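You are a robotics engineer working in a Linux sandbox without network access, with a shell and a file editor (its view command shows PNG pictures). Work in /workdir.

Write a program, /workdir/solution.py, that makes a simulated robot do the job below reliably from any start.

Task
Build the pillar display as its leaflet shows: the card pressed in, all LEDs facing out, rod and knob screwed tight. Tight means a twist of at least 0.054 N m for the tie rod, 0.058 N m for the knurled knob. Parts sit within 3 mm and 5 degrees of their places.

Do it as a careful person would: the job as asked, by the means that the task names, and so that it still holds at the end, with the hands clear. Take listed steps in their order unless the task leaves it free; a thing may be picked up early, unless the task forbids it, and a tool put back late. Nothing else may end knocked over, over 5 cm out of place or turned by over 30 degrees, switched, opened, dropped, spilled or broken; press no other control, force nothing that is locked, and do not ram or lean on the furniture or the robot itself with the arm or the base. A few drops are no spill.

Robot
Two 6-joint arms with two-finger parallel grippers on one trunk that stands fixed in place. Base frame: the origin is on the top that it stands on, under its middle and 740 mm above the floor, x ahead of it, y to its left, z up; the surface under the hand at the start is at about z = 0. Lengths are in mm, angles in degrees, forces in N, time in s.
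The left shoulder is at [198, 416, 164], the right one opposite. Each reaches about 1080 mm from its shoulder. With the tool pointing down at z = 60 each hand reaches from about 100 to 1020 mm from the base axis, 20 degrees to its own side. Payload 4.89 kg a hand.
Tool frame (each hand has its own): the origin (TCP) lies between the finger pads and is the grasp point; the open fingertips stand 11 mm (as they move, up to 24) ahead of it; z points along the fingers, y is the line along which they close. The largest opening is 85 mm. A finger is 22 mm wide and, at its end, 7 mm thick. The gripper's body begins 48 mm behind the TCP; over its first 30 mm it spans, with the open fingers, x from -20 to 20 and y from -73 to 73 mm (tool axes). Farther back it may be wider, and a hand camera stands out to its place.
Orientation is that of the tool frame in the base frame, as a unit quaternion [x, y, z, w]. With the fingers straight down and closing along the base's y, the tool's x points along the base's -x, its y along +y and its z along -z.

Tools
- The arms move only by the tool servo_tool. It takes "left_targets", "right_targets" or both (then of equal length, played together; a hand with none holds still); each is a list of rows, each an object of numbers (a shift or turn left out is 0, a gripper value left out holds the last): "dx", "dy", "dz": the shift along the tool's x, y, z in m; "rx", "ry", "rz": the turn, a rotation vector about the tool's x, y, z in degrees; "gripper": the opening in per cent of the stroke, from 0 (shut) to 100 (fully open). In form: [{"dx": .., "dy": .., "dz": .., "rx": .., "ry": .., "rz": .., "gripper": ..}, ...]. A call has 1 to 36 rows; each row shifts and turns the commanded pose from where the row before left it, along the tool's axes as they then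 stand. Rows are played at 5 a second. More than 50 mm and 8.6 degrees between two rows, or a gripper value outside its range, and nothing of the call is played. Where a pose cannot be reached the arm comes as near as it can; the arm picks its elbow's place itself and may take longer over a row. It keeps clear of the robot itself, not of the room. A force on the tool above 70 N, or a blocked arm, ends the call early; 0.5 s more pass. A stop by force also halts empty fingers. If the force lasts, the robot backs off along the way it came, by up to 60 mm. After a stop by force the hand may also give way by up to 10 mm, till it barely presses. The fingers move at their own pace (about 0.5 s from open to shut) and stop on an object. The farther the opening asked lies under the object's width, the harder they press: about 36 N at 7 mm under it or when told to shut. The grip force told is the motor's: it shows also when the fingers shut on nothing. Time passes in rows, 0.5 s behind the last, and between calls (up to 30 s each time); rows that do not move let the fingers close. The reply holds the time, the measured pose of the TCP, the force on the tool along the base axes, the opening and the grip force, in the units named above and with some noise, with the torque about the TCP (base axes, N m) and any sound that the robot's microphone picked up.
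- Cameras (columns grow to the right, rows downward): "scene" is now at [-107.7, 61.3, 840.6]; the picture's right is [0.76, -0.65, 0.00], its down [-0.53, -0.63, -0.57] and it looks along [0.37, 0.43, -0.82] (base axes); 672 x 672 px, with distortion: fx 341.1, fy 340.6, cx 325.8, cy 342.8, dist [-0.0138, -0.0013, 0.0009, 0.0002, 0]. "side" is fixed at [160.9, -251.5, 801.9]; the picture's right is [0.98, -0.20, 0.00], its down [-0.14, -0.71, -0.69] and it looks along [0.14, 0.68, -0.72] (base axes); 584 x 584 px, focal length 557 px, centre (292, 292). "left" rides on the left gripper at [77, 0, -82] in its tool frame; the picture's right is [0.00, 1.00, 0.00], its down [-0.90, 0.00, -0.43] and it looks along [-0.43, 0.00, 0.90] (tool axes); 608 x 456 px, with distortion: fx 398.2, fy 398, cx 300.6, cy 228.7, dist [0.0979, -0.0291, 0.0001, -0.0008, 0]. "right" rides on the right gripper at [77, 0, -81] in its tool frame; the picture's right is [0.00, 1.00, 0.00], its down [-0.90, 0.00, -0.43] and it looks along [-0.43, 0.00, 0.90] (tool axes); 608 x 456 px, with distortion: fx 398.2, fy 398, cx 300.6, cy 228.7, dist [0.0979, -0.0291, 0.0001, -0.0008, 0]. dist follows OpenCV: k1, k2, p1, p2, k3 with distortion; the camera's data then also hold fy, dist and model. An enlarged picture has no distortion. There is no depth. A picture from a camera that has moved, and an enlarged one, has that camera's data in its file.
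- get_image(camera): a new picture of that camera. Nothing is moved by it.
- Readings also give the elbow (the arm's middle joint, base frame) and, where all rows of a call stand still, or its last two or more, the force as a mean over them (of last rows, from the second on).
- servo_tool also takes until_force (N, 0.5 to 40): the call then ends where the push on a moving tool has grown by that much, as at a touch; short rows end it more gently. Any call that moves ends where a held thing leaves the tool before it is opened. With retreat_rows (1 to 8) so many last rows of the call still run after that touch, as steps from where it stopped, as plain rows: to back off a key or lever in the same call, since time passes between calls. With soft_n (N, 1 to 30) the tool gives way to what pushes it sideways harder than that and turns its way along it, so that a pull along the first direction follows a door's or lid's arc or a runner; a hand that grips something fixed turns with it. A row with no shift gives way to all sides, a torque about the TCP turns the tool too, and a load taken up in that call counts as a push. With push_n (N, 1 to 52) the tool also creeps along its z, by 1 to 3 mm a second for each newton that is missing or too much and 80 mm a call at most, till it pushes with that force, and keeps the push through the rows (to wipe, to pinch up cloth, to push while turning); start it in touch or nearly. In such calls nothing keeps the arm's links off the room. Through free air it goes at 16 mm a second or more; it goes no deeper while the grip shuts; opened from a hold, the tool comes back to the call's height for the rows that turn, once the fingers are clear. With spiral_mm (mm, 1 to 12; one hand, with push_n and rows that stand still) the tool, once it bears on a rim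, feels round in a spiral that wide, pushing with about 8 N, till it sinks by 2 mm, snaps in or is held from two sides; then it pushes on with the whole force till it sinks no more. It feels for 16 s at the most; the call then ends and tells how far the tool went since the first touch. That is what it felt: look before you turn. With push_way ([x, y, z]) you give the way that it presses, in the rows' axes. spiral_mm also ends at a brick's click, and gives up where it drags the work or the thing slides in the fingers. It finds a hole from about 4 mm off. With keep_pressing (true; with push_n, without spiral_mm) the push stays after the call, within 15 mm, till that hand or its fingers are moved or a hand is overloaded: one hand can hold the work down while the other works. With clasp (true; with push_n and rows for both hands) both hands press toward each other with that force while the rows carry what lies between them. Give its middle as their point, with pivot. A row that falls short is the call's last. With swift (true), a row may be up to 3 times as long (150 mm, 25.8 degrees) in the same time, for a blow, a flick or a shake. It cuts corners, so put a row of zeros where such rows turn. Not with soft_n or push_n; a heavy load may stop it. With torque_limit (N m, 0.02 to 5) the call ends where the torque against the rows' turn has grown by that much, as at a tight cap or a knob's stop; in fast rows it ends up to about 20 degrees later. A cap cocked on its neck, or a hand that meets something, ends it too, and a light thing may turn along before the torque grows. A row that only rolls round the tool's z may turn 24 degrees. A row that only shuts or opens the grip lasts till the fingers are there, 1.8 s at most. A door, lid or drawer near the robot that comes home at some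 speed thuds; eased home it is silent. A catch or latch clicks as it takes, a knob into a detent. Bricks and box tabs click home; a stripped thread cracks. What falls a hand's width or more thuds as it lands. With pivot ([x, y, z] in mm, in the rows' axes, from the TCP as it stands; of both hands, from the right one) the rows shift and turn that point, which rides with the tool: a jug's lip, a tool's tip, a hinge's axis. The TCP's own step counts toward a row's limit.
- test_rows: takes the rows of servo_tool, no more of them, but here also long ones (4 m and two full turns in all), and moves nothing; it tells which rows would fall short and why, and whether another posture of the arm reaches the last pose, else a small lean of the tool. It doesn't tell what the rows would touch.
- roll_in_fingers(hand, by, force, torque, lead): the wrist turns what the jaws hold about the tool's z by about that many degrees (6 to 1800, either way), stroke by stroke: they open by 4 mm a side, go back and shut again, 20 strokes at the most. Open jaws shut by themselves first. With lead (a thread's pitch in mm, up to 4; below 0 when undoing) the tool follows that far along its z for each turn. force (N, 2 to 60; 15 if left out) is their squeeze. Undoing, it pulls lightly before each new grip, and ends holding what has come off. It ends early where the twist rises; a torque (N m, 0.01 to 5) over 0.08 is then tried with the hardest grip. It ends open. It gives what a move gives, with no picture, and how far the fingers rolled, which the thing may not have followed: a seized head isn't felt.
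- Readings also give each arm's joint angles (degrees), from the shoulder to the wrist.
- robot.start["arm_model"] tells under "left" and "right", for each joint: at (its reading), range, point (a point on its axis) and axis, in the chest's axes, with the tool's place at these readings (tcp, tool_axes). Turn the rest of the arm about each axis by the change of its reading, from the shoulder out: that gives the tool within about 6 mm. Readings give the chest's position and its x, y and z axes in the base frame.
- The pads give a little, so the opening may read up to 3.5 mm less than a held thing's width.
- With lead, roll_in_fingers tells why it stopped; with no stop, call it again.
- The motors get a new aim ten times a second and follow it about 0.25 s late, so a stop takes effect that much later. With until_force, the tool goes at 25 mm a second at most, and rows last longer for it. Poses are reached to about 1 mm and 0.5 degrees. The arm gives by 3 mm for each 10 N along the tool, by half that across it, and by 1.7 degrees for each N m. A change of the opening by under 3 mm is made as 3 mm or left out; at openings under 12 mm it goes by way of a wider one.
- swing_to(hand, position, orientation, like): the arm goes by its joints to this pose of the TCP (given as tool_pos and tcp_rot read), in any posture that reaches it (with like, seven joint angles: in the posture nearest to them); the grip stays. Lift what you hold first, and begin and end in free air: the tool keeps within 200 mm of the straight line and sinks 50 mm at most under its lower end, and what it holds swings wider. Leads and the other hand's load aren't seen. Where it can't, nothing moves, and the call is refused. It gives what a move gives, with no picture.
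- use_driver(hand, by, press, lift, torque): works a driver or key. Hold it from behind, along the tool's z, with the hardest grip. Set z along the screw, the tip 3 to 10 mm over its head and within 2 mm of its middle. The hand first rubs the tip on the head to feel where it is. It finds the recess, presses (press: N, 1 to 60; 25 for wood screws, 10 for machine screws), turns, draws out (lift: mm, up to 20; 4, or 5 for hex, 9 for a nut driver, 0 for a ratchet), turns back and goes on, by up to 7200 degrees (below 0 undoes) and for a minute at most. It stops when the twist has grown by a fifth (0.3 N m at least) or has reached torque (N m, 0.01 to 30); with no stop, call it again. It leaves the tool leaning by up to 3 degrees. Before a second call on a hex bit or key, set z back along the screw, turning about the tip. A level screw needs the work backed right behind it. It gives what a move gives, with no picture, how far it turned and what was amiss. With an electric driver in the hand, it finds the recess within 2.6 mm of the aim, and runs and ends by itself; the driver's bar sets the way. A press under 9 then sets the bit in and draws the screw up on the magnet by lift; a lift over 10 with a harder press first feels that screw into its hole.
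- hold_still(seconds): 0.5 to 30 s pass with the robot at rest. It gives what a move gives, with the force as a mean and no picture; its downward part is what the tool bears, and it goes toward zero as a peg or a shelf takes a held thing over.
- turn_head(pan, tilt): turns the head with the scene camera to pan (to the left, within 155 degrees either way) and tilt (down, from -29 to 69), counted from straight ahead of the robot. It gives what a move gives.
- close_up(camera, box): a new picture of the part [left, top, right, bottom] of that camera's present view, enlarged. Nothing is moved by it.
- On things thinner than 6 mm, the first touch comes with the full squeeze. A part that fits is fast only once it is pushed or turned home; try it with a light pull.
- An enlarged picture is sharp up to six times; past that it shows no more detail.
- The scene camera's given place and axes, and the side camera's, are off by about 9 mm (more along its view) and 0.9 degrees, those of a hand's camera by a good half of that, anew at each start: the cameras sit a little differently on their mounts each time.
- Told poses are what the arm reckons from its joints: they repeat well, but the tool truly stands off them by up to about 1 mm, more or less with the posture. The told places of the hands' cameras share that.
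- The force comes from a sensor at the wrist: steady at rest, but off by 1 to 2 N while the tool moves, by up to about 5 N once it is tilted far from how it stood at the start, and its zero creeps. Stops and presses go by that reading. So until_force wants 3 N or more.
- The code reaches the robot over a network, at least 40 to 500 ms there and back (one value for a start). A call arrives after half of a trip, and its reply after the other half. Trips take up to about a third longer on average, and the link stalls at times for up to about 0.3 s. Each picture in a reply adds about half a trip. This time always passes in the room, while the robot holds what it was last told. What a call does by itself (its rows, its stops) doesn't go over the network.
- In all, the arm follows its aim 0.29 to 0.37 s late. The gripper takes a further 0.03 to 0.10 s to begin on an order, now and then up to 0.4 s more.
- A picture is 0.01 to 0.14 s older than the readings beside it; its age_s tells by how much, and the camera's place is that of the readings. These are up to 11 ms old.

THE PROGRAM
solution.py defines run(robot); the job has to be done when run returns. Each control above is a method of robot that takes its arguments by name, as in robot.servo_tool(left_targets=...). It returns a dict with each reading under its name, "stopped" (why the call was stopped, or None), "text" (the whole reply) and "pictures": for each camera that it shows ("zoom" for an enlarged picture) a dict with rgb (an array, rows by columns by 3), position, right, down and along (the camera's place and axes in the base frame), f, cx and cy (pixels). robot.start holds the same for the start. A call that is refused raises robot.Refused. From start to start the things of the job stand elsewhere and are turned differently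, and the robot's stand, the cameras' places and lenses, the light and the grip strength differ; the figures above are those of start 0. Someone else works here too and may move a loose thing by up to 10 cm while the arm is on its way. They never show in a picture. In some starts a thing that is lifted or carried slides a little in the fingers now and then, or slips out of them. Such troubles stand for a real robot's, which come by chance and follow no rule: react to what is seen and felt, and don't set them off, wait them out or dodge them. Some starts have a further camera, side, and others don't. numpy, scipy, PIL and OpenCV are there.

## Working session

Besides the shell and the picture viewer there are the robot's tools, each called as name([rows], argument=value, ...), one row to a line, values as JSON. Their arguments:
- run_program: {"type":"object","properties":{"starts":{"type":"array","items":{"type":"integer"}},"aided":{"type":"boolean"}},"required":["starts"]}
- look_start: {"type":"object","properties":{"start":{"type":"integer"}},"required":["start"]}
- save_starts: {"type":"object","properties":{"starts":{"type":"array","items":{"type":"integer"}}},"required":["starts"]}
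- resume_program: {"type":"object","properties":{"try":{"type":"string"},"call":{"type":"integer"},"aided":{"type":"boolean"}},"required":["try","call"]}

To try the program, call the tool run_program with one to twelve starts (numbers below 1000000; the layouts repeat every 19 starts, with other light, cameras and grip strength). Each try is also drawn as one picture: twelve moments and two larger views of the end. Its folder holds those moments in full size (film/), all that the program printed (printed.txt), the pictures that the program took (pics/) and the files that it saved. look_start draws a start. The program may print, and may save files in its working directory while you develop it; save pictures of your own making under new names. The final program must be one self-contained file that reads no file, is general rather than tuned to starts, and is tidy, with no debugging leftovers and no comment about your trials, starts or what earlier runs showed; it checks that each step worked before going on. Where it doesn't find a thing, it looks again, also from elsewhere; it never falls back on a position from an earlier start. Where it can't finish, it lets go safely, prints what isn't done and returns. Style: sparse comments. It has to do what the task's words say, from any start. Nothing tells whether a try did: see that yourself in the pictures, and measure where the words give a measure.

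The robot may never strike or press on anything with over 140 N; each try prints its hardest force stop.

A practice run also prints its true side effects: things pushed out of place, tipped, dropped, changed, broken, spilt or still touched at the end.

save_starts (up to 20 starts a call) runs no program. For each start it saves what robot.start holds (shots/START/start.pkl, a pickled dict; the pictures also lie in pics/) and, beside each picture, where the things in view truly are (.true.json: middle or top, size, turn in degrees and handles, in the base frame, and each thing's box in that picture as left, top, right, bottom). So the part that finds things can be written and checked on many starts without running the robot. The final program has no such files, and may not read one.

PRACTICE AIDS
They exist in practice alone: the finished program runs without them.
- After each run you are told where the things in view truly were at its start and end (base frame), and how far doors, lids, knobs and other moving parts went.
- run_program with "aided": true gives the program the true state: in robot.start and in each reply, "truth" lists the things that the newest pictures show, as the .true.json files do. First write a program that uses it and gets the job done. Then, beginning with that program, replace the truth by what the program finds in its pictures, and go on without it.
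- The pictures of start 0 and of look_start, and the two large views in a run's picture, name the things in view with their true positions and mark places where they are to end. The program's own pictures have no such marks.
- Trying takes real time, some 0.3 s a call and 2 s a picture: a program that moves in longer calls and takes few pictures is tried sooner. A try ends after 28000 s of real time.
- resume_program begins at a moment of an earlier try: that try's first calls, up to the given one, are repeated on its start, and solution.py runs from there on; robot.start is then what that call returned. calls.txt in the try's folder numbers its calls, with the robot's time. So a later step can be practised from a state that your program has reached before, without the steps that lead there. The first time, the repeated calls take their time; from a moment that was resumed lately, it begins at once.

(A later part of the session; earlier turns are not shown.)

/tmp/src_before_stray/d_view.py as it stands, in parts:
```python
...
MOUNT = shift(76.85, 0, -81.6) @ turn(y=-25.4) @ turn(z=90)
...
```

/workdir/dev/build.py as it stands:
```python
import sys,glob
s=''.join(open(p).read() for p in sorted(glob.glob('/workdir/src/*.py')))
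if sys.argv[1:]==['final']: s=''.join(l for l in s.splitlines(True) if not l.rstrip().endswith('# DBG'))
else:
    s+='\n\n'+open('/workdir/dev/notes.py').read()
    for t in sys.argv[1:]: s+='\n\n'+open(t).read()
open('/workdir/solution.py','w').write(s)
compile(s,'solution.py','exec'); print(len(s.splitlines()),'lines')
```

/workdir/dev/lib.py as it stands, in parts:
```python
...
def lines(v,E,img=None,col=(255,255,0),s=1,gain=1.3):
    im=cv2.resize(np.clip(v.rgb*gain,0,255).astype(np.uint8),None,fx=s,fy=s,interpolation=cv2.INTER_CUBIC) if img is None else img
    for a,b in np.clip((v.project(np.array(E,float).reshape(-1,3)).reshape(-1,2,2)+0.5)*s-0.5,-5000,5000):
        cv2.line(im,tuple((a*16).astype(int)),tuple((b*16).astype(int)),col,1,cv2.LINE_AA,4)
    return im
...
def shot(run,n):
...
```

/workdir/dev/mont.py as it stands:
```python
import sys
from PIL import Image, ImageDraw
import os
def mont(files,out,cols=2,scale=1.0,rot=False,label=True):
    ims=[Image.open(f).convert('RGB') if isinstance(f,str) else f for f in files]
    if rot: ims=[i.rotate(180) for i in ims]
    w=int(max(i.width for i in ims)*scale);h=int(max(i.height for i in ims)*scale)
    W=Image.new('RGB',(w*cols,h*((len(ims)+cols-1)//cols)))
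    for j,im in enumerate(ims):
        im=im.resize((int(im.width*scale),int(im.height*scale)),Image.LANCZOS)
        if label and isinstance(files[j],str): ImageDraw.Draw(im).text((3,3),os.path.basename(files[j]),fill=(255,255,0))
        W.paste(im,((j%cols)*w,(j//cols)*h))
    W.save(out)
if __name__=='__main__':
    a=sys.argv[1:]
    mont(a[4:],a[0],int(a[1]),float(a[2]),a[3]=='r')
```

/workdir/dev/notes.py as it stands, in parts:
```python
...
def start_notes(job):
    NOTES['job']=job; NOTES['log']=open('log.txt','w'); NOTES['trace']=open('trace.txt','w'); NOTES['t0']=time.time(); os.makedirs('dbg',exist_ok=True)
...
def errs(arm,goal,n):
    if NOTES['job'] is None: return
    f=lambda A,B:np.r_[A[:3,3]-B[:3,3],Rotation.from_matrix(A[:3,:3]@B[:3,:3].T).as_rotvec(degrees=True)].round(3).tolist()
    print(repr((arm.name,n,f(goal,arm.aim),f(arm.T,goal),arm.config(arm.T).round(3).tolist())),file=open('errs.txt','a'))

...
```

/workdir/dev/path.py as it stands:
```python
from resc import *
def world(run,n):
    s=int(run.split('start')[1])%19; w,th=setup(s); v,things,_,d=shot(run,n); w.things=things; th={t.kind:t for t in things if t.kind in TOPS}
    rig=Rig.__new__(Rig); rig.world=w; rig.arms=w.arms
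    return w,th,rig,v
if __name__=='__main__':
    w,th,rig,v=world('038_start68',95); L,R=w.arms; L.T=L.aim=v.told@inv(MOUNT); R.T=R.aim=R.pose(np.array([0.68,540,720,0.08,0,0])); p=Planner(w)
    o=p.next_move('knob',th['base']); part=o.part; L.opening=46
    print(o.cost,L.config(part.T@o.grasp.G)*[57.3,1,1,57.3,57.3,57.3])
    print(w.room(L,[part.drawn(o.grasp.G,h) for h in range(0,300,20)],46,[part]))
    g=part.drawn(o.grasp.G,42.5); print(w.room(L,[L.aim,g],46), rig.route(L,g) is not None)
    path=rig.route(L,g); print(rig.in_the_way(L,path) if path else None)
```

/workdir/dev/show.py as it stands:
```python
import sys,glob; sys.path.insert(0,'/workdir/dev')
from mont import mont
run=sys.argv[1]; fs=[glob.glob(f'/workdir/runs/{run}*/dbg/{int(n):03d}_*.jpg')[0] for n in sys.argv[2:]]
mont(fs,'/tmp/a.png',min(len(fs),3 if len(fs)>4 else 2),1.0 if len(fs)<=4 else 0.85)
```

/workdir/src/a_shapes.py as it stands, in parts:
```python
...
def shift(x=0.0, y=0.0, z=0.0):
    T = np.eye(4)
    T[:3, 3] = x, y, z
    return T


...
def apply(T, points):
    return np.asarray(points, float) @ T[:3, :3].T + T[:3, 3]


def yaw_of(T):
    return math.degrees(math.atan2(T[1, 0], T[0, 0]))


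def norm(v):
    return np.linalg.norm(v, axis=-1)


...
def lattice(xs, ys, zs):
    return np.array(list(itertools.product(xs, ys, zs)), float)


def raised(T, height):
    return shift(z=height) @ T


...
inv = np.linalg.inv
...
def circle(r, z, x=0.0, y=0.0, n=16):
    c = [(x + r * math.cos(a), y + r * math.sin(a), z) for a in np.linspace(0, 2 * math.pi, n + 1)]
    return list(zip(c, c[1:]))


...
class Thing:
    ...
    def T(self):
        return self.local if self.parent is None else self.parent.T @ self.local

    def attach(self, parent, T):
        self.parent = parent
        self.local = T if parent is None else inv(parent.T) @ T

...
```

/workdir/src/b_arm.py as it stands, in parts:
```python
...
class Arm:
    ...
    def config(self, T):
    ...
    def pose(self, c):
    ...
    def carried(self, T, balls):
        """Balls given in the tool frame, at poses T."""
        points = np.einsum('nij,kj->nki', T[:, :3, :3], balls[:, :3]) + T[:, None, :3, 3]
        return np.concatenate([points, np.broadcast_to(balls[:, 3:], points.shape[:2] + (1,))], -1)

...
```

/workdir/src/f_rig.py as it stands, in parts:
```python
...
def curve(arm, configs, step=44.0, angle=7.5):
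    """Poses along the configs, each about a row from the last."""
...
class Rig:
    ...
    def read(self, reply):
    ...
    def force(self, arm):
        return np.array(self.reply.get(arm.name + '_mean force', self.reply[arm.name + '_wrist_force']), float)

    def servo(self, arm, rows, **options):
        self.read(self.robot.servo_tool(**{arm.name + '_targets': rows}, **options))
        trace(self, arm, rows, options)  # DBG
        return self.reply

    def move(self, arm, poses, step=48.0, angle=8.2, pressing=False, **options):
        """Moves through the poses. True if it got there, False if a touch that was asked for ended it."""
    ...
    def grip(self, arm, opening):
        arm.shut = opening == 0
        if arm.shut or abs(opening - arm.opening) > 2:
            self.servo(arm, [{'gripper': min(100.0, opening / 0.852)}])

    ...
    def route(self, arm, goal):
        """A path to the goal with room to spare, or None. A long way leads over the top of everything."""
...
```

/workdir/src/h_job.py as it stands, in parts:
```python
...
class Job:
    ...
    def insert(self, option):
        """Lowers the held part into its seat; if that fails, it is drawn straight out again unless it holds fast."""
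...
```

```bash
cd /workdir; grep -E " cap " runs/040_start58/log.txt | cut -c1-170 | sed -n '4,40p'; python3 dev/show.py 040_start58 88 89 90 92; for r in runs/0[234]*; do grep -E "choose cap|hand cap" $r/log.txt | head -3 | sed -E 's/n=.*//; s/ +/ /g' | cut -c1-100 | tr '\n' '|' | sed "s|^|$(basename $r) |"; echo; done | grep choose | cut -c1-200
```

```text
855 orient cap 0 0.85 0.85
860 pin cap 0.00 [ 0.37  0.25 -0.04  0.01  0.23  0.03] TRUE [-0.8 -0.2  1. ] tilt 0 n=126 s=0.78 [ 0.37  0.25 -0.04  0.01  0.23  0.03] #86
867 seize cap False 34.0 [ 0.07  0.73 -0.19  0.03  0.    0.13] [-0.14  0.95  0.07]
869 hand cap 1 [ 0.16  0.41 -0.03 -0.41  0.06  0.22] TRUE [-0.6 -1.1  1. ] tilt 0 n=99 s=0.00 [0. 0. 0. 0. 0. 0.] #87
879 hand cap 1 [ 13.13  -0.54   1.05   0.03 -35.76   0.25] TRUE [-0.1 -0.3  1.5] tilt 36 n=99 s=0.00 [0. 0. 0. 0. 0. 0.] #89
886 hand cap 2 [ 13.19  -0.63   1.1   -0.09 -35.86   0.32] TRUE [-0.4 -0.6  1.1] tilt 36 n=99 s=0.00 [0. 0. 0. 0. 0. 0.] #90
886 trouble the cap has slid in the fingers
895 hand cap 1 [ 0.02 -0.02 -0.03 -0.02  0.05 -0.17] TRUE [-0.6 -0.3  1.6] tilt 1 n=91 s=0.00 [0. 0. 0. 0. 0. 0.] #91
901 over cap [0 0] [ 1.18  0.24  4.28  0.04 -0.41  0.02]
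903 touch cap True [ 1.16  0.2  -0.43  0.39 -0.09  0.09] [ 0.3  0.7 -1. ] TRUE [-1.  -0.3 34.4] tilt 1
907 seated cap TRUE [1.3 0.4 1. ] tilt 0 n=92 s=0.65 [ 1.12  0.71 -0.11  0.09 -0.18  0.32] #92
907 choose cap right 3.7 base [  0.   0. 148.] 34 28
914 look cap n=137 s=0.84 [1.31 0.22 0.16 0.   0.   0.42] #93
919 pin cap 0.00 [ 0.12  0.35 -1.2  -0.02  0.27  0.03] TRUE [-0.1 -0.2  1. ] tilt 0 n=125 s=0.81 [ 0.12  0.35 -1.2  -0.02  0.27  0.03] #94
926 seize cap False 34.0 [ 0.22  0.02 -0.03 -0.01  0.02 -0.09] [0.1  1.53 0.22]
929 hand cap 1 [ 0.4   0.46  0.1  -0.21 -0.2   0.17] TRUE [-1.  -0.7  0.5] tilt 0 n=99 s=0.00 [0. 0. 0. 0. 0. 0.] #95
936 hand cap 1 [ 12.07  -0.61   0.49   0.16 -32.46   0.4 ] TRUE [0.6 0.2 1.5] tilt 33 n=99 s=0.00 [0. 0. 0. 0. 0. 0.] #97
943 hand cap 2 [ 12.06  -0.59   0.49   0.08 -32.43   0.45] TRUE [0.3 0.3 1.8] tilt 33 n=99 s=0.00 [0. 0. 0. 0. 0. 0.] #98
943 trouble the cap has slid in the fingers
954 hand cap 1 [-0.    0.05  0.03 -0.06  0.07 -0.12] TRUE [-0.2 -0.   1.3] tilt 1 n=93 s=0.00 [0. 0. 0. 0. 0. 0.] #99
959 over cap [0 0] [ 0.58  0.52  4.4  -0.02 -0.15  0.01]
961 touch cap True [ 0.59  0.29  0.02  0.09 -0.06 -0.05] [ 0.7  0.9 -0.5] TRUE [-0.8 -0.4 33. ] tilt 1
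964 seated cap TRUE [0.1 0.8 1. ] tilt 0 n=99 s=0.72 [ 0.7   1.05  0.1   0.19 -0.19  0.29] #100
964 choose cap right 3.7 base [  0.   0. 148.] 34 28
971 look cap n=137 s=0.84 [0.89 0.37 0.21 0.   0.   0.36] #101
976 pin cap 0.00 [ 0.01  0.48 -1.09 -0.02  0.27 -0.  ] TRUE [-0.8 -0.   0.9] tilt 0 n=125 s=0.80 [ 0.01  0.48 -1.09 -0.02  0.27 -0.  ] #102
982 seize cap False 34.0 [-0.17  0.11  0.15  0.16  0.04  0.07] [ 0.54  1.57 -0.09]
985 hand cap 1 [ 0.23  0.38 -0.1  -0.38 -0.15  0.14] TRUE [-1.2 -0.7  0.8] tilt 0 n=99 s=0.00 [0. 0. 0. 0. 0. 0.] #103
993 hand cap 1 [ 11.57  -0.47   0.51   0.24 -29.89   0.53] TRUE [ 0.4 -0.2  1.6] tilt 30 n=99 s=0.00 [0. 0. 0. 0. 0. 0.] #105
999 hand cap 2 [ 11.57  -0.47   0.46   0.34 -29.87   0.57] TRUE [0.1 0.4 1.4] tilt 30 n=99 s=0.00 [0. 0. 0. 0. 0. 0.] #106
999 trouble the cap has slid in the fingers
1010 hand cap 1 [ 0.07 -0.05  0.08 -0.1  -0.06 -0.13] TRUE [-0.3 -0.2  1.6] tilt 1 n=95 s=0.00 [0. 0. 0. 0. 0. 0.] #107
1015 over cap [0 0] [-0.14 -0.19  5.69 -0.1  -0.   -0.15]
1017 touch cap True [ 0.66  0.11  0.3  -0.15  0.    0.  ] [ 0.7  1.6 -1.7] TRUE [-0.6 -0.4 32.6] tilt 1
1021 seated cap TRUE [ 0.2 -0.2  0.9] tilt 0 n=99 s=0.66 [ 0.51  1.14  0.08  0.13 -0.17 -0.03] #108
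1021 choose cap right 3.7 base [  0.   0. 148.] 34 28
1026 look cap n=136 s=0.84 [ 0.72  0.18 -0.03  0.    0.    0.06] #109
027_start8 669 choose cap left 0.0 [ 0. 0. 148.]|697 hand cap far 0.79 [-0.12 0.16 0.12] |
030_start12 736 choose cap left 0.1 [ 0. 0. 148.]|757 hand cap 1.00 1.00 [-0. 0.2 0.2 -0.04 -0. -0. ] TRUE [-0.1 1. 0.1] tilt 0 |764 hand cap 1.00 1.00 [ 0. 0.04 0.1 -0.06 0. 0. ] TRUE [-0.1 0.4 0. ] 
030_start15 748 choose cap left 0.5 [ 0. 0. 148.]|767 hand cap 1.00 1.00 [ 0. 0. 0.36 0.02 -0. -0. ] TRUE [-0.6 1. 0.6] tilt 0 |773 hand cap 0.99 0.99 [ 0. 0.15 0.14 0.11 0. -0. ] TRUE [-0.1 1.4 0.4] 
030_start9 771 choose cap left 0.1 [ 0. 0. 148.]|797 choose cap left 0.1 [ 0. 0. 148.]|813 hand cap 0.90 0.90 [ 0. 0.01 0.27 -0.06 -0. 0. ] TRUE [ 0.7 1.1 -0.1] tilt 0 |
032_start38 716 choose cap left 1.3 [ 0. 0. 148.]|734 hand cap 1.00 1.00 [-0.26 0. 0.36 0. 0.04 0. ] TRUE [-0.3 -0.4 -0.7] tilt 0 |740 hand cap 1.01 1.01 [-0.2 0. 0.21 0. 0.19 0. ] TRUE [ 0.1 0.7 -0.4
032_start40 821 choose cap right 0.2 [ 0. 0. 148.]|840 hand cap 1.00 1.00 [-0.18 -0. 0.37 -0. 0.16 -0. ] TRUE [ 0.3 -0.5 -0.2] tilt 0 |846 hand cap 0.86 0.86 [ 0.25 -0. -0.39 -0. -0.13 0. ] TRUE [-0.4
032_start43 810 choose cap right 3.9 [ 0. 0. 148.]|829 hand cap 0.90 0.90 [ 0.03 -0. 0.33 0. -0.27 -0. ] TRUE [ 0.4 0.3 -0.6] tilt 0 |834 choose cap right 3.9 [ 0. 0. 148.]|
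034_start45 666 choose cap right 1.3 [ 0. 0. 148.]|682 hand cap 0.97 0.97 [-0.61 -0. -2.09 0. 0.18 -0. ] TRUE [ 0.9 0.2 -1.3] tilt 0 |691 choose cap right 1.5 [ 0. 0. 148.]|
034_start47 772 choose cap left 0.1 [ 0. 0. 148.]|796 choose cap left 0.1 [ 0. 0. 148.]|811 choose cap left 0.1 [ 0. 0. 148.]|
034_start51 799 choose cap left 0.0 [ 0. 0. 148.]|825 hand cap 0.50 0.83 [-0.01 -0.09 -3.92 0.01 -0. -0. ] TRUE [-0.8 -0.3 0.2] tilt 0 |836 choose cap left 0.0 [ 0. 0. 148.]|
034_start52 908 choose cap left 1.2 [ 0. 0. 148.]|931 hand cap 0.55 0.58 [ -0.84 0.06 -18.11 0. 0.31 0. ] TRUE [ 1.8 -0.4 13.7] tilt 9 |
035_start44 917 choose cap left 0.1 base [ 0. 0. 148.] 34 0|937 hand cap 1 [ 0. 0.21 -0.12 -0.02 -0. 0. ] TRUE [-0.2 -0. 0.2] tilt 0 |943 hand cap 1 [-0. 0.37 0.37 0.21 -0. -0. ] TRUE [ 0.1 -0.3 -1. ]
035_start48 1198 choose cap left 0.9 base [ 0. 0. 148.] 34 0|1216 hand cap 1 [-0.34 -0. 0.3 0. 0.09 0. ] TRUE [-0.1 -0.7 -0.9] tilt 0 |1262 choose cap left 0.9 base [ 0. 0. 148.] 34 0|
038_start64 898 choose cap right 1.4 base [ 0. 0. 148.] 34 14|918 hand cap 1 [ 0. 0. -0.25 0. -0. 0. ] TRUE [-0. -0.1 0. ] tilt 0 |925 hand cap 1 [-0.01 -0. -6.42 0. -0. -0. ] TRUE [-0. -0.7 -0.1] til
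038_start68 765 choose cap left 2.3 base [ 0. 0. 148.] 34 14|785 hand cap 1 [-0. 0. 0.12 -0. -0. -0. ] TRUE [-0.7 -0.3 -0.7] tilt 0 |796 hand cap 1 [ 0. -0. 0.06 0. 0. 0. ] TRUE [-0.8 -0.1 -0. ] tilt 
038_start70 787 choose cap left 0.0 base [ 0. 0. 148.] 34 0|819 hand cap 1 [-0. -0. -0.05 -0. 0. -0. ] TRUE [ 0.3 0.6 -0. ] tilt 0 |826 hand cap 1 [-0. -0. -0.06 -0. 0. -0. ] TRUE [ 0.1 -0.1 -0.6] til
038_start71 885 choose cap left 1.2 base [ 0. 0. 148.] 34 14|915 hand cap 1 [-0.01 0.01 -0.73 -0. -0. 0. ] TRUE [-0.4 0.3 -1.5] tilt 8 |922 hand cap 1 [-0.01 0.07 4.12 -0. -0. -0. ] TRUE [ 3.1 0. -7.7
038_start74 848 choose cap left 1.7 base [ 0. 0. 148.] 34 14|867 hand cap 1 [-0. 0. 0.1 -0. -0. -0. ] TRUE [ 0.2 -0.3 0.4] tilt 0 |910 choose cap left 1.8 base [ 0. 0. 148.] 34 14|
038_start75 773 choose cap left 0.1 base [ 0. 0. 148.] 34 0|798 hand cap 1 [-0. 0. 0.1 0. -0. 0. ] TRUE [ 0.5 0.8 -0.5] tilt 0 |805 hand cap 1 [ 0. 0. 0.04 0. -0. -0. ] TRUE [-0.3 -0.6 0.6] tilt 0 |
040_start58 846 choose cap right 3.7 base [ 0. 0. 148.] 34 28|869 hand cap 1 [ 0.16 0.41 -0.03 -0.41 0.06 0.22] TRUE [-0.6 -1.1 1. ] tilt 0 |879 hand cap 1 [ 13.13 -0.54 1.05 0.03 -35.76 0.25] TRUE [-
040_start64 856 choose cap right 1.4 base [ 0. 0. 148.] 34 14|883 hand cap 1 [ 0.12 0.26 -0.11 -0.07 -0.06 -0.22] TRUE [-0. -0.1 0.6] tilt 0 |891 hand cap 1 [-0.03 0.16 -0.01 -0.22 0.05 0.07] TRUE [-0
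040_start68 838 choose cap left 3.5 base [ 0. 0. 148.] 34 28|861 hand cap 1 [ 0.37 -0.02 0.22 -0.23 0.18 0.01] TRUE [-0.5 0.5 -0.6] tilt 0 |869 hand cap 1 [0. 0. 0. 0.07 0.49 0.01] TRUE [-0.9 0.2 -0.4
040_start71 1087 choose cap left 1.2 base [ 0. 0. 148.] 34 14|1115 hand cap 1 [ 2.07 -0.03 -0.33 -0.87 -6.01 0.83] TRUE [ 0.1 0.2 -1.1] tilt 7 |1117 hand cap 2 [ 10.22 0.09 -0.3 -0.81 -28.43 0.7 ] TRU
040_start73 807 choose cap right 0.1 base [ 0. 0. 148.] 34 0|828 hand cap 1 [ 0.08 -0.11 0.01 0.09 0.02 -0.32] TRUE [-0.4 0.4 -0.4] tilt 0 |834 hand cap 1 [ 0.02 -0.07 -0.03 0.1 0.07 -0.12] TRUE [-0.4
040_start78 976 choose cap right 0.2 base [ 0. 0. 148.] 34 0|996 hand cap 1 [ 0.14 -0.17 0.01 0.15 0. -0.02] TRUE [0.1 0.7 0.3] tilt 0 |1002 hand cap 1 [-0.04 0. -0.08 -0.4 0.18 -0.09] TRUE [-0.9 0.5 
040_start81 920 choose cap right 4.0 base [ 0. 0. 148.] 34 28|943 hand cap 1 [ 0.23 -0.02 0.11 -0.46 -0.53 -0.08] TRUE [ 0.3 -0.1 -0.9] tilt 1 |950 hand cap 1 [ 0.77 -0.12 -0.29 -0.43 -1.48 0.46] TRUEgrep: runs/020_start4/log.txt: No such file or directory
grep: runs/021_start4/log.txt: No such file or directory
grep: runs/022_start4/log.txt: No such file or directory
grep: runs/023_start10/log.txt: No such file or directory
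grep: runs/023_start6/log.txt: No such file or directory
grep: runs/024_start19/log.txt: No such file or directory
grep: runs/024_start20/log.txt: No such file or directory
grep: runs/024_start30/log.txt: No such file or directory
grep: runs/025_start19/log.txt: No such file or directory
grep: runs/025_start21/log.txt: No such file or directory
grep: runs/025_start22/log.txt: No such file or directory
grep: runs/025_start23/log.txt: No such file or directory
grep: runs/025_start24/log.txt: No such file or directory
grep: runs/025_start25/log.txt: No such file or directory
grep: runs/025_start26/log.txt: No such file or directory
grep: runs/025_start27/log.txt: No such file or directory
grep: runs/025_start28/log.txt: No such file or directory
grep: runs/028_start9/log.txt: No such file or directory
grep: runs/031_start0/log.txt: No such file or directory
grep: runs/033_start4/log.txt: No such file or directory
```

View /tmp/a.png

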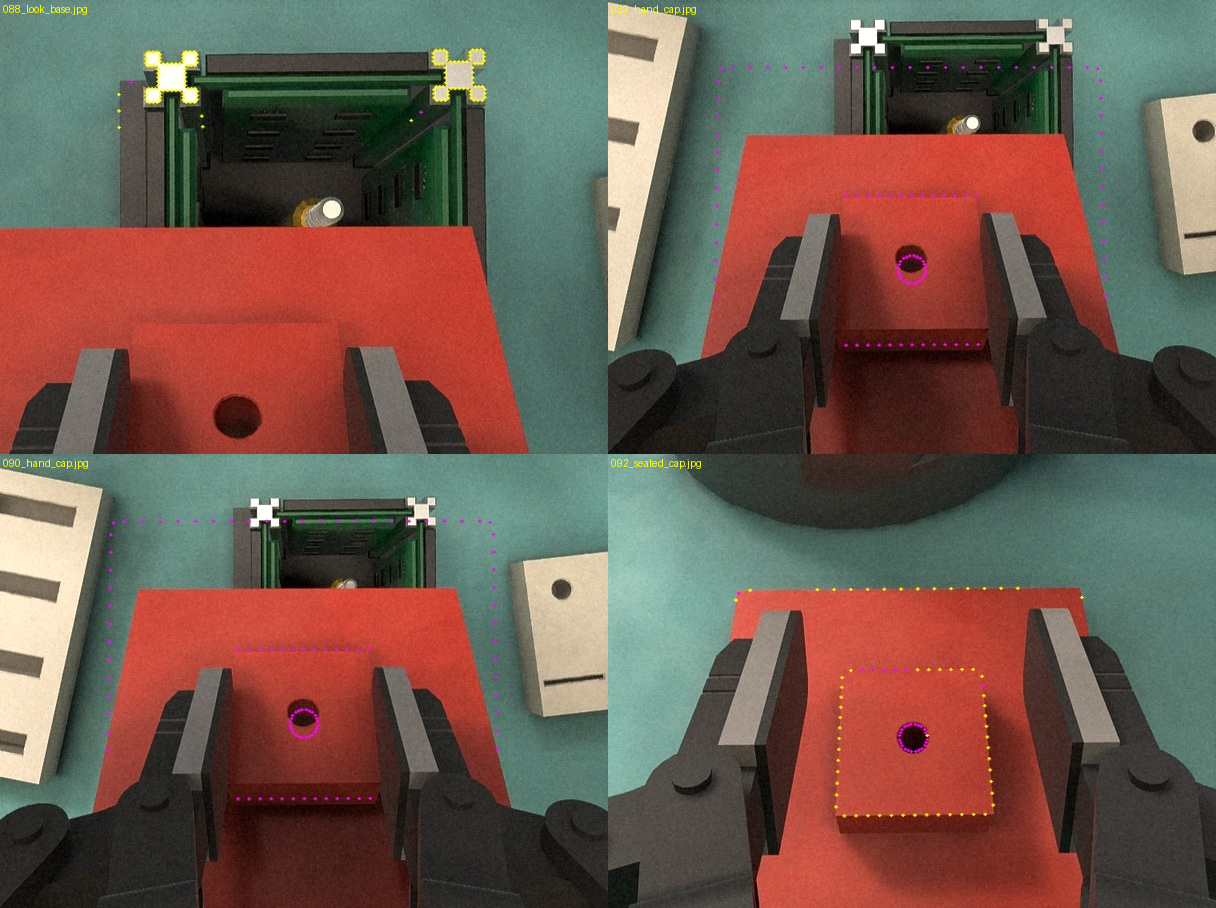

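```bash
cd /workdir; awk '$1>850 && $1<905' runs/040_start58/trace.txt | sed -E 's/\{"(left|right) joints[^]]*\]//' | cut -c1-170; echo; awk '$1>1085 && $1<1200' runs/040_start71/trace.txt | sed -E 's/\{"(left|right) joints[^]]*\]//' | cut -c1-170; cat dev/resc.py | head -40; ls runs/040_start71/film
```

```text
854.9 r 24 {} [ 268.5 -375.4  167.6] 84.8 [0.1, 0.4, 0.2]   }
857.4 r 1 {} [ 268.5 -375.4  167.7] 52.1 [-0.1, 0.5, 0.1]   }
860.3 r 9 {} [ 213.9 -374.4   75.9] 52.1 [0.1, 0.8, -0.5]   }
863.1 r 5 {} [ 213.6 -373.3   51.5] 52.1 [0.2, 0.8, -0.6]   }
865.4 r 6 {'until_force': 6.0} [ 214.6 -374.5   39.1] 52.1 [-0.2, 1.2, 0.0]   }
867.1 r 1 {} [ 214.5 -374.4   39.1] 34.0 [0.3, 1.1, -0.2]   }
869.4 r 6 {} [ 214.  -373.4   72.1] 34.0 [0.5, 0.9, -1.9]   }
878.9 r 33 {} [306.8 -19.7 260.4] 34.0 [0.0, 1.1, -1.6]   , 'the right upper arm leant on something, up to 8 N': ''}
885.6 r 5 {} [306.8 -19.4 304.8] 34.0 [0.3, 0.8, -1.3]   }
895.4 r 26 {} [ 225.9 -371.9   67.6] 34.0 [0.4, 1.1, -1.6]   }
898.2 r 5 {} [ 225.9 -371.9   67.6] 34.0 [0.5, 1.4, -1.3]   }
901.2 r 9 {'until_force': 6.0} [ 226.  -371.6   39.6] 34.0 [0.9, 0.9, -1.8]   }
903.0 r 6 {'until_force': 6} [ 226.2 -371.8   34.8] 34.0 [0.3, 0.7, -1.0] stopped in row 4 (right hand): the force on the tool changed by as much as was asked; the comman
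904.5 r 1 {} [ 226.2 -371.7   34.8] 42.2 [0.6, 1.0, -0.1]   }

1086.7 l 6 {} [206.8 102.2 205.6] 20.9 [-1.1, -1.0, -0.8]   }
1089.1 l 1 {} [206.8 102.2 205.5] 85.1 [-0.6, -0.7, -0.9]   }
1095.6 r 23 {} [ -136.  -1026.4   727.4] 85.1 [0.5, -1.3, -0.1]   }
1101.1 l 22 {} [ 175.5 -275.1  171. ] 85.1 [-0.8, -0.4, 0.6]   }
1103.2 l 1 {} [ 175.5 -275.1  171. ] 52.0 [-0.9, -0.8, 0.7]   }
1106.0 l 9 {} [ 175.4 -304.6   78.6] 52.0 [-1.4, -0.4, 0.2]   }
1108.6 l 5 {} [ 174.4 -304.4   55.3] 52.0 [-1.3, -0.2, 0.5]   }
1110.9 l 6 {'until_force': 6.0} [ 174.4 -304.3   40.5] 52.0 [-1.6, -0.4, 0.6]   }
1112.3 l 1 {} [ 174.3 -304.3   40.7] 34.0 [-1.6, 2.0, 2.8]   }
1114.6 l 6 {} [ 173.3 -304.6   70. ] 34.0 [-2.8, -3.0, -8.4]   }
1117.3 l 5 {} [ 175.3 -303.4  118.1] 34.0 [-1.3, -0.4, -1.4]   }
1136.6 l 28 {} [449.  215.5 517.7] 34.0 [-0.4, -0.4, -1.1]   }
1156.5 r 36 {} [ 391.3 -149.3  556.8] 85.1 [-0.2, 0.1, -0.8]   }
1161.0 r 17 {} [ -18.  -101.4  516.2] 85.1 [0.1, -0.4, -0.3]   }
1164.6 r 8 {} [-205.9 -227.4  517.1] 85.1 [0.2, -0.3, -0.2]   }
1172.9 l 36 {} [ 122.9 -204.5  252.7] 34.0 [0.7, 1.4, -2.8]   }
1176.2 l 11 {} [ 188.1 -304.3   71.1] 37.3 [7.6, 19.1, 1.9]   }
1179.4 l 11 {} [ 135.8 -225.3  216.2] 34.4 [0.5, 1.2, -2.8]   }
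1186.1 l 23 {} [ 50.8 165.2  70.2] 34.4 [0.4, 1.4, -2.2]   }
1190.2 l 5 {} [ 50.9 164.9 115.2] 34.4 [0.3, 1.4, -2.9]   }
1195.0 l 9 {} [ 44.6 166.5  77.1] 34.4 [0.0, 0.3, -1.4]   }
1197.9 l 9 {'until_force': 6.0} [ 44.  166.8  49.6] 34.4 [-0.5, 0.3, -1.5]   }
1199.5 l 6 {'until_force': 6} [ 44.5 166.6  45.7] 34.4 [-0.1, 1.0, 0.2] stopped in row 4 (left hand): the force on the tool changed by as much as was asked; the commanded
import sys; sys.path.insert(0,'/workdir/dev')
from lib import *
from plan_test import layout
def setup(s):
    L=layout(s); st=pickle.load(open(f'/workdir/shots/{s}/start.pkl','rb'))
    arms=[Arm('left',(60,420)),Arm('right',(60,-420))]
    for a in arms:
        a.T=shift(*st[a.name+'_tool_pos']); a.T[:3,:3]=Rotation.from_quat(st[a.name+'_tcp_rot']).as_matrix(); a.calibrated=True
    w=World(arms); th={k:Thing(k,flat(*L[k])) for k in ('base','holder','rack','cap','knob')}
    w.things=list(th.values())+stock(th['holder'],th['rack'])
    lx,ly,lyaw=L['leaflet']; w.fence(flat(lx,ly,lyaw+90)@shift(-97),(lx+120,L['holder'][1]+320,-1200))
    return w,th
if __name__=='__main__':
  for s,pose in ((11,[322.7,604.1,39.0,-21.9,118.2,-113.9]),(17,[358.8,177.5,3.7,87.5,25.9,25.8]),(18,[442.1,589.9,3.7,-17.0,-117.2,118.4])):
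    w,th=setup(s); p=Planner(w); card=[t for t in w.things if t.kind=='card'][0]; card.attach(None,twist(np.array(pose))); card.views=[1]
    print(s,card.T[:3,2],card.T[:3,1])
    for across in (0,1):
        ch=slanted_grasps('card',across)
        for arm in w.arms:
            a=p.rate(arm,[[card.drawn(g.G,h) for h in (0,25,32)] for g in ch],min(ch[0].width+SPARE,85),[card])
            b=p.rate(arm,[[card.drawn(g.G,1)] for g in ch],ch[0].width,[card])
            c=[p.seating(card,arm,g,th['holder'],[card.home[1]]) is not None for g in ch]
            print(across,arm.name,len(ch),(a<np.inf).sum(),(b<np.inf).sum(),sum(c),((a+b<np.inf)&c).sum())
            if across:
              for g in ch:
                T=card.T@g.G
                if T[2,2]<-0.3 and arm.name=='left' and s==17: print('   ',np.round(T[2,2],2),T[2,3].round(1),w.room(arm,T,58,[card]).round(1),w.room(arm,raised(T,1),40,[card]).round(1))
00_0s.png
01_47s.png
02_91s.png
03_142s.png
04_214s.png
05_308s.png
06_382s.png
07_578s.png
08_844s.png
09_1042s.png
10_1222s.png
11_1427s.png
```

```bash
cd /workdir; python3 dev/show.py 040_start71 122 123 124 125
```

```text
(no output)
```

View /tmp/a.png

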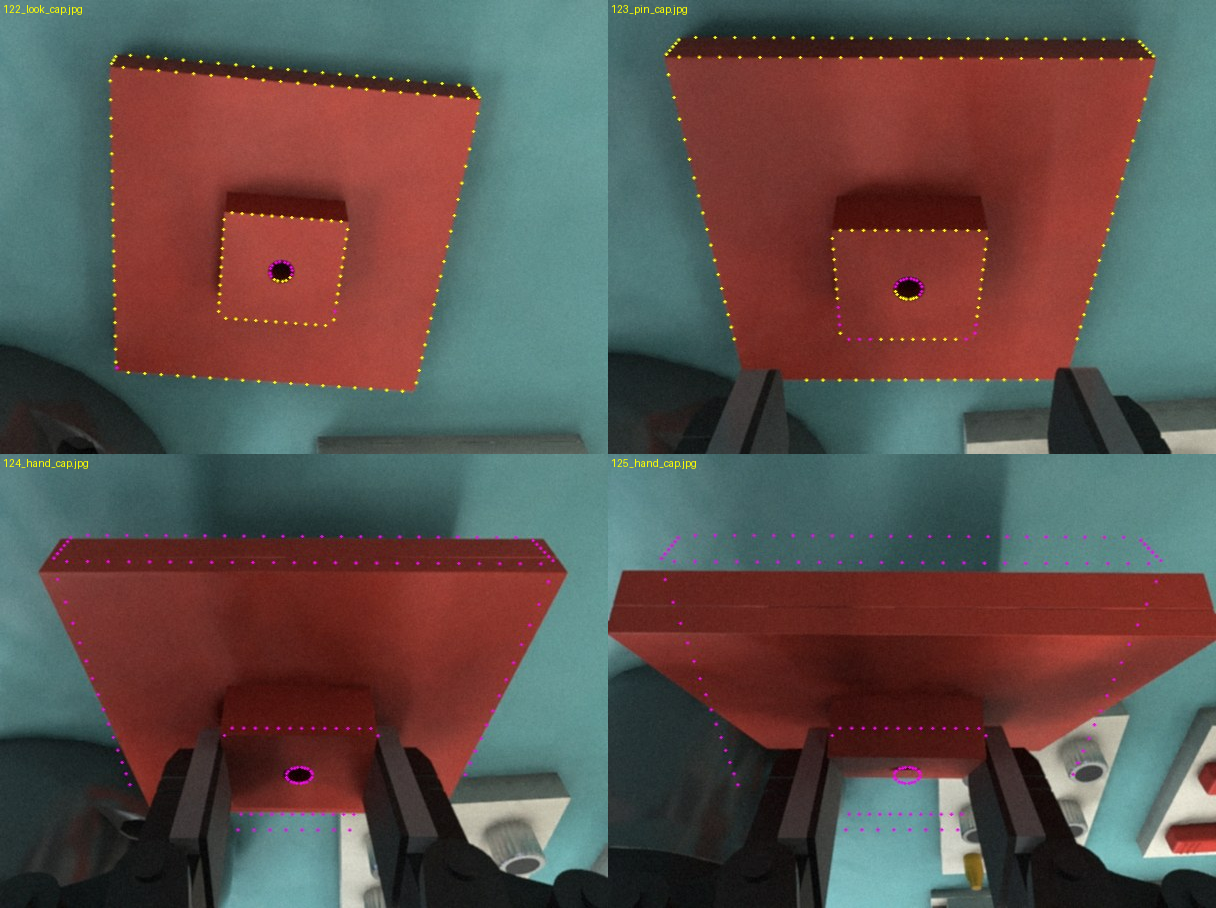

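View /workdir/runs/040_start71/film/00_0s.png

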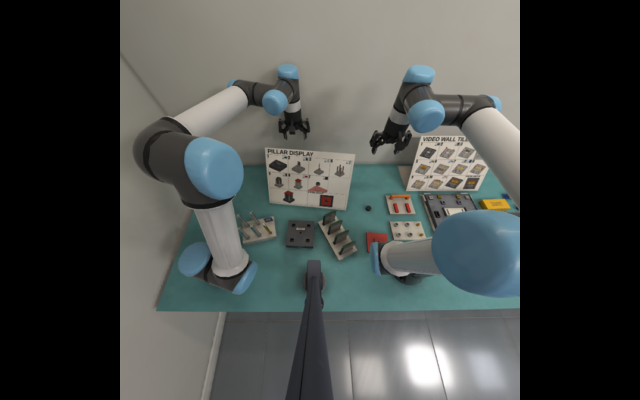

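```bash
cd /workdir/dev; cat > /tmp/t.py <<'EOF'
import sys; sys.path.insert(0,'/workdir/dev')
from lib import *
ims=[]
import glob
for run,n in (('040_start71',122),('040_start71',125),('040_start58',85),('040_start58',92)):
    v,th,ch,d=shot(run,n)
    im=lines(v,circle(80,0,60,-420,48),gain=2.2); im=lines(v,circle(66,60,60,-420,48),im,(255,0,255)); im=lines(v,circle(90,36,60,-420,48),im,(0,255,255))
    ims.append(im)
    print([ (t.kind,t.T[:3,3].round(),round(yaw_of(t.T))) for t in th if t.kind=='cap'])
Image.fromarray(np.vstack([np.hstack(ims[:2]),np.hstack(ims[2:])])).save('/tmp/a.png')
EOF
python3 /tmp/t.py; ls /workdir/runs/040_start71/pics | head -5; ls /workdir/shots/14 /workdir/shots/14/pics 2>/dev/null
```

```text
[('cap', array([ 175., -304.,    0.]), 85)]
[('cap', array([ 175., -306.,   79.]), 85)]
[('cap', array([ 209., -375.,    0.]), 10)]
[('cap', array([ 209., -375.,   -1.]), 10)]
000_left.json
000_left.png
000_right.json
000_right.png
000_scene.json
/workdir/shots/14:
pics
start.pkl

/workdir/shots/14/pics:
000_left.json
000_left.png
000_left.true.json
000_right.json
000_right.png
000_right.true.json
000_scene.json
000_scene.png
000_scene.true.json
000_side.json
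000_side.png
000_side.true.json
```

View /tmp/a.png

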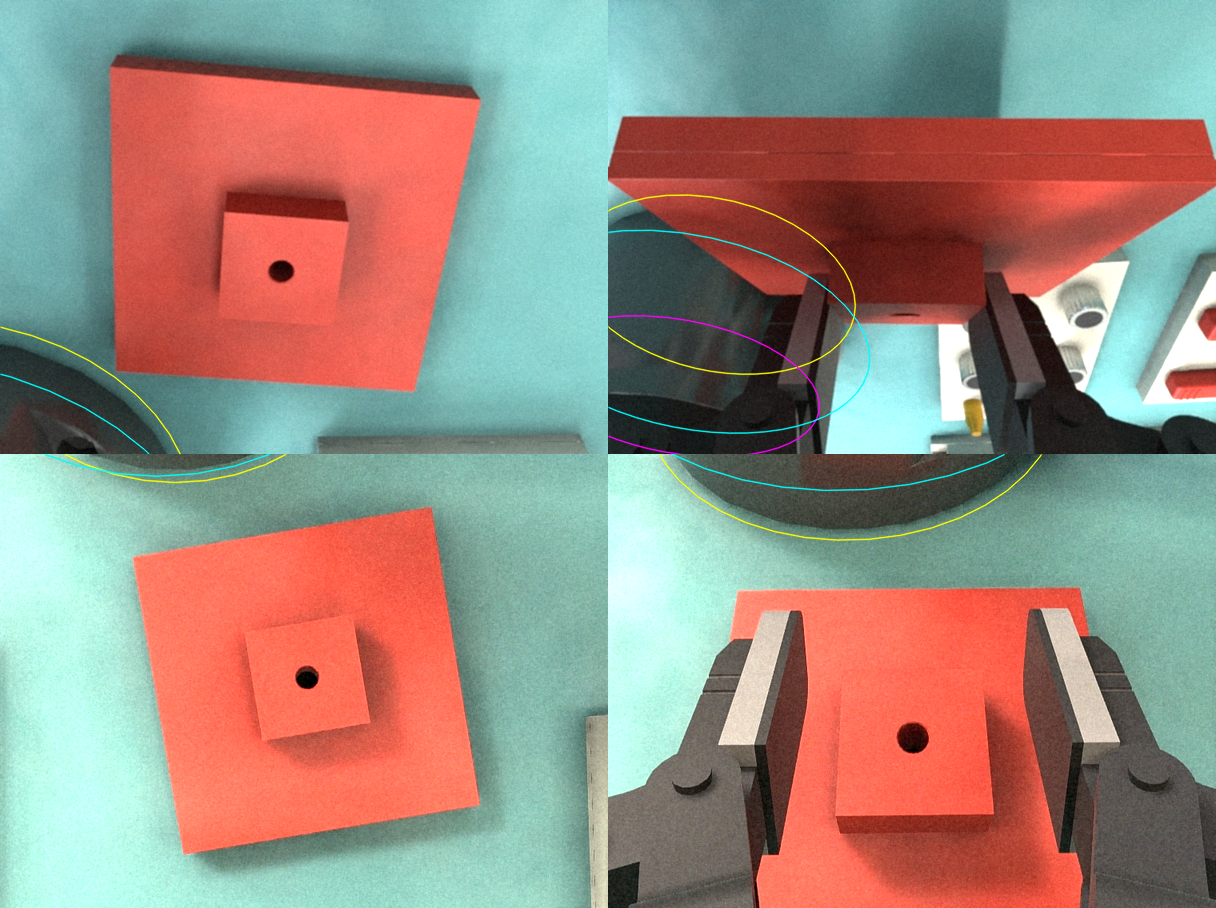

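```bash
cd /workdir/dev; cat > /tmp/t.py <<'EOF'
import sys; sys.path.insert(0,'/workdir/dev')
from path import *
w,th,rig,v=world('040_start58',87); L,R=w.arms
E=[eval(l) for l in open('/workdir/runs/040_start58/errs.txt')]
k=[i for i,e in enumerate(E) if e[0]=='right' and e[1]==33][0]
for e in E[k-3:k+3]: print(e[0],e[1],np.array(e[-1])*[57.3,1,1,57.3,57.3,57.3])
R.T=R.aim=v.told@inv(MOUNT); R.opening=34
cap=th['cap']; T=cap.T; cap.attach(R,T); R.held=cap
goal=R.pose(np.array(E[k][-1]))
path=rig.route(R,goal); P=np.array([R.T]+path)
load=rig.load(R); print(len(load),load[:,3].min(),load[:,3].max())
links=R.links(P)[1]; B=R.carried(P,load)
pts=np.concatenate([lattice(np.linspace(-49.5,49.5,12),np.linspace(-49.5,49.5,12),(0,12))])
B2=R.carried(P,np.c_[apply(cap.local,pts),np.zeros(len(pts))])
room=w.room(R,P,34,load=load)
for T,l,b,b2,r in zip(P,links,B,B2,room):
    d=norm(b2[:,None,:3]-l[None,:10,:3])-l[None,:10,3]; i,j=np.unravel_index(d.argmin(),d.shape)
    print(T[:3,3].round(),R.config(T)*[57.3,1,1,57.3,57.3,57.3],'room %.0f true %.0f'%(r,d.min()),j,b2[i,:3].round(),l[j].round())
EOF
python3 /tmp/t.py | head -24
```

```text
right 5 [-15. 241. 264.  26. -12.  22.]
right 6 [-15. 242. 252.  26. -12.  22.]
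right 6 [-15. 240. 285.  26. -12.  22.]
right 33 [ 36. 539. 474.  26.  11. -20.]
right 5 [ 36. 539. 518.  26.  11. -20.]
right 26 [ -8. 366. 174.  63. -15.   8.]
196 9.0 9.0
[ 214. -373.   72.] [-15. 240. 285.  26. -12.  22.] room 9 true 73 1 [ 151. -334.   44.] [  90. -309.  164.   64.]
[ 214. -373.  113.] [-15. 240. 326.  26. -12.  22.] room 20 true 39 1 [ 151. -334.   85.] [  90. -309.  164.   64.]
[ 214. -373.  154.] [-15. 240. 367.  26. -12.  22.] room 12 true 12 1 [ 151. -334.  126.] [  90. -309.  164.   64.]
[ 214. -373.  195.] [-15. 240. 408.  26. -12.  22.] room 5 true 2 1 [ 151. -334.  167.] [  90. -309.  164.   64.]
[ 214. -373.  236.] [-15. 240. 449.  26. -12.  22.] room 7 true 9 1 [ 151. -334.  196.] [  90. -309.  164.   64.]
[ 214. -373.  277.] [-15. 240. 490.  26. -12.  22.] room 20 true 34 1 [ 151. -334.  237.] [  90. -309.  164.   64.]
[ 235. -359.  275.] [-11. 265. 490.  26. -10.  19.] room 20 true 52 1 [ 173. -320.  235.] [  82. -307.  164.   64.]
[ 256. -341.  274.] [ -7. 290. 490.  26.  -8.  15.] room 20 true 74 1 [ 193. -303.  233.] [  74. -306.  164.   64.]
[ 274. -320.  274.] [ -3. 315. 490.  26.  -6.  12.] room 20 true 97 2 [ 212. -282.  232.] [  67. -260.  164.   64.]
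[ 290. -296.  273.] [  2. 340. 490.  26.  -4.   8.] room 20 true 121 2 [ 228. -258.  231.] [  55. -260.  164.   64.]
[ 304. -269.  273.] [  6. 365. 490.  26.  -2.   5.] room 20 true 148 2 [ 242. -231.  231.] [  43. -261.  164.   64.]
[ 315. -239.  272.] [ 10. 390. 490.  26.  -0.   1.] room 20 true 175 2 [ 256. -219.  231.] [  31. -263.  164.   64.]
[ 323. -207.  273.] [ 15. 414. 490.  26.   1.  -2.] room 20 true 198 1 [ 279. -257.  230.] [  31. -309.  164.   64.]
[ 328. -172.  273.] [ 19. 439. 490.  26.   3.  -6.] room 20 true 218 1 [ 285. -232.  231.] [  23. -311.  164.   64.]
[ 329. -136.  273.] [ 23. 464. 490.  26.   5.  -9.] room 20 true 239 3 [ 286. -195.  231.] [   5. -294.  206.   60.]
[326. -98. 274.] [ 27. 489. 490.  26.   7. -13.] room 20 true 257 4 [ 283. -158.  245.] [  -1. -296.  263.   60.]
[318. -59. 275.] [ 32. 514. 490.  26.   9. -16.] room 20 true 274 4 [ 276. -120.  246.] [  -5. -298.  263.   60.]
```

```bash
cd /workdir; python3 - <<'EOF'
E=[eval(l) for l in open('/workdir/runs/040_start71/errs.txt')]
k=[i for i,e in enumerate(E) if e[0]=='right' and e[1]==23][-1]
for e in E[k-1:k+8]: print(e[0],e[1],e[-1])
EOF
cat > dev/foot.py <<'EOF'
def run(robot):
    job=Job(robot); start_notes(job); rig=job.rig; L,R=rig.arms
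    import json
    E=json.loads('__E__')
    def go(arm,*cs): rig.move(arm,curve(arm,[arm.config(arm.aim)]+[np.array(c,float) for c in cs]))
    def up(arm,z): c=arm.config(arm.aim); c[2]=z; c[1]=min(c[1],480); return c
    rig.in_the_way=lambda *a:False
    go(L,up(L,700)); go(R,up(R,740),E[0])
    c=np.array(E[1]); c[2]+=130; go(L,c,E[1]); rig.grip(L,52); go(L,E[2]); rig.grip(L,0)
    home=L.aim; print('grip',L.opening,L.T[:3,3])
    def lift(off,tag):
        rig.move(L,shift(*off,3)@home,5); rig.servo(L,[{},{},{}]); f0=rig.force(L); t0=np.array(rig.reply['left_wrist_torque'])
        for z in range(9,100,3):
            rig.move(L,shift(*off,z)@home,5,pressing=True); f=rig.force(L)-f0; t=np.array(rig.reply['left_wrist_torque'])-t0
            if norm(f)>2.5: break
        print(tag,off,'z',z,'f',f.round(1),'t',t.round(3),[k for k in rig.reply if 'leant' in k or 'touch' in k])
        rig.move(L,shift(*off,3)@home,10)
    for h in (-2.1,-1.75,1.2):
        c=np.array(E[0]); c[0]=h
        if h>0:
            rig.move(L,[shift(20,40,3)@home,shift(20,40,200)@home]); c2=L.config(L.aim); c3=c2.copy(); c3[0]+=0.7; go(L,c3)
            c[1]=200; c[2]=860; c[3]=-1; c1=c.copy(); c1[0]=-1.75; c[0]=2.4; go(R,c1,c); go(L,c2); rig.move(L,shift(20,40,3)@home)
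        else: go(R,c)
        for off in ((0,0),(0,8),(12,0),(0,16),(25,0),(45,0),(-15,16)):
            try: lift(off,h)
            except Trouble as t: print(t)
        rig.move(L,shift(0,0,3)@home,10)
    rig.move(L,home,5); rig.grip(L,50); rig.move(L,raised(home,80))
EOF
```

```text
left 6 [-0.97, 290.657, 428.992, -0.239, 0.317, -2.251]
right 23 [-2.096, 419.154, 857.8, -1.002, 0.003, 0.004]
left 22 [-1.199, 657.709, 410.627, -0.132, -0.047, -0.368]
left 9 [-1.194, 663.289, 313.348, -0.222, -0.106, -0.451]
left 5 [-1.195, 662.908, 290.048, -0.222, -0.105, -0.449]
left 6 [-1.195, 662.808, 275.248, -0.222, -0.105, -0.449]
left 6 [-1.2, 666.132, 305.573, -0.21, -0.096, -0.446]
left 5 [-1.192, 664.143, 353.247, -0.212, -0.11, -0.454]
left 28 [-0.171, 417.45, 759.695, -0.002, -0.006, -0.003]
```

```bash
cd /workdir; python3 - <<'EOF'
s=open('dev/foot.py').read().replace('__E__','[[-2.096, 419.154, 857.8, -1.002, 0.003, 0.004],[-1.194, 663.289, 313.348, -0.222, -0.106, -0.451],[-1.195, 662.808, 275.248, -0.222, -0.105, -0.449]]')
i=s.index('        if h>0:'); j=s.index('        for off in')
s=s[:i]+'        go(R,c)\n'+s[j:]
s=s.replace('(-2.1,-1.75,1.2)','(-2.1,-2.6)')
open('dev/foot.py','w').write(s)
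EOF
python3 dev/build.py dev/foot.py
```

```text
2430 lines
```

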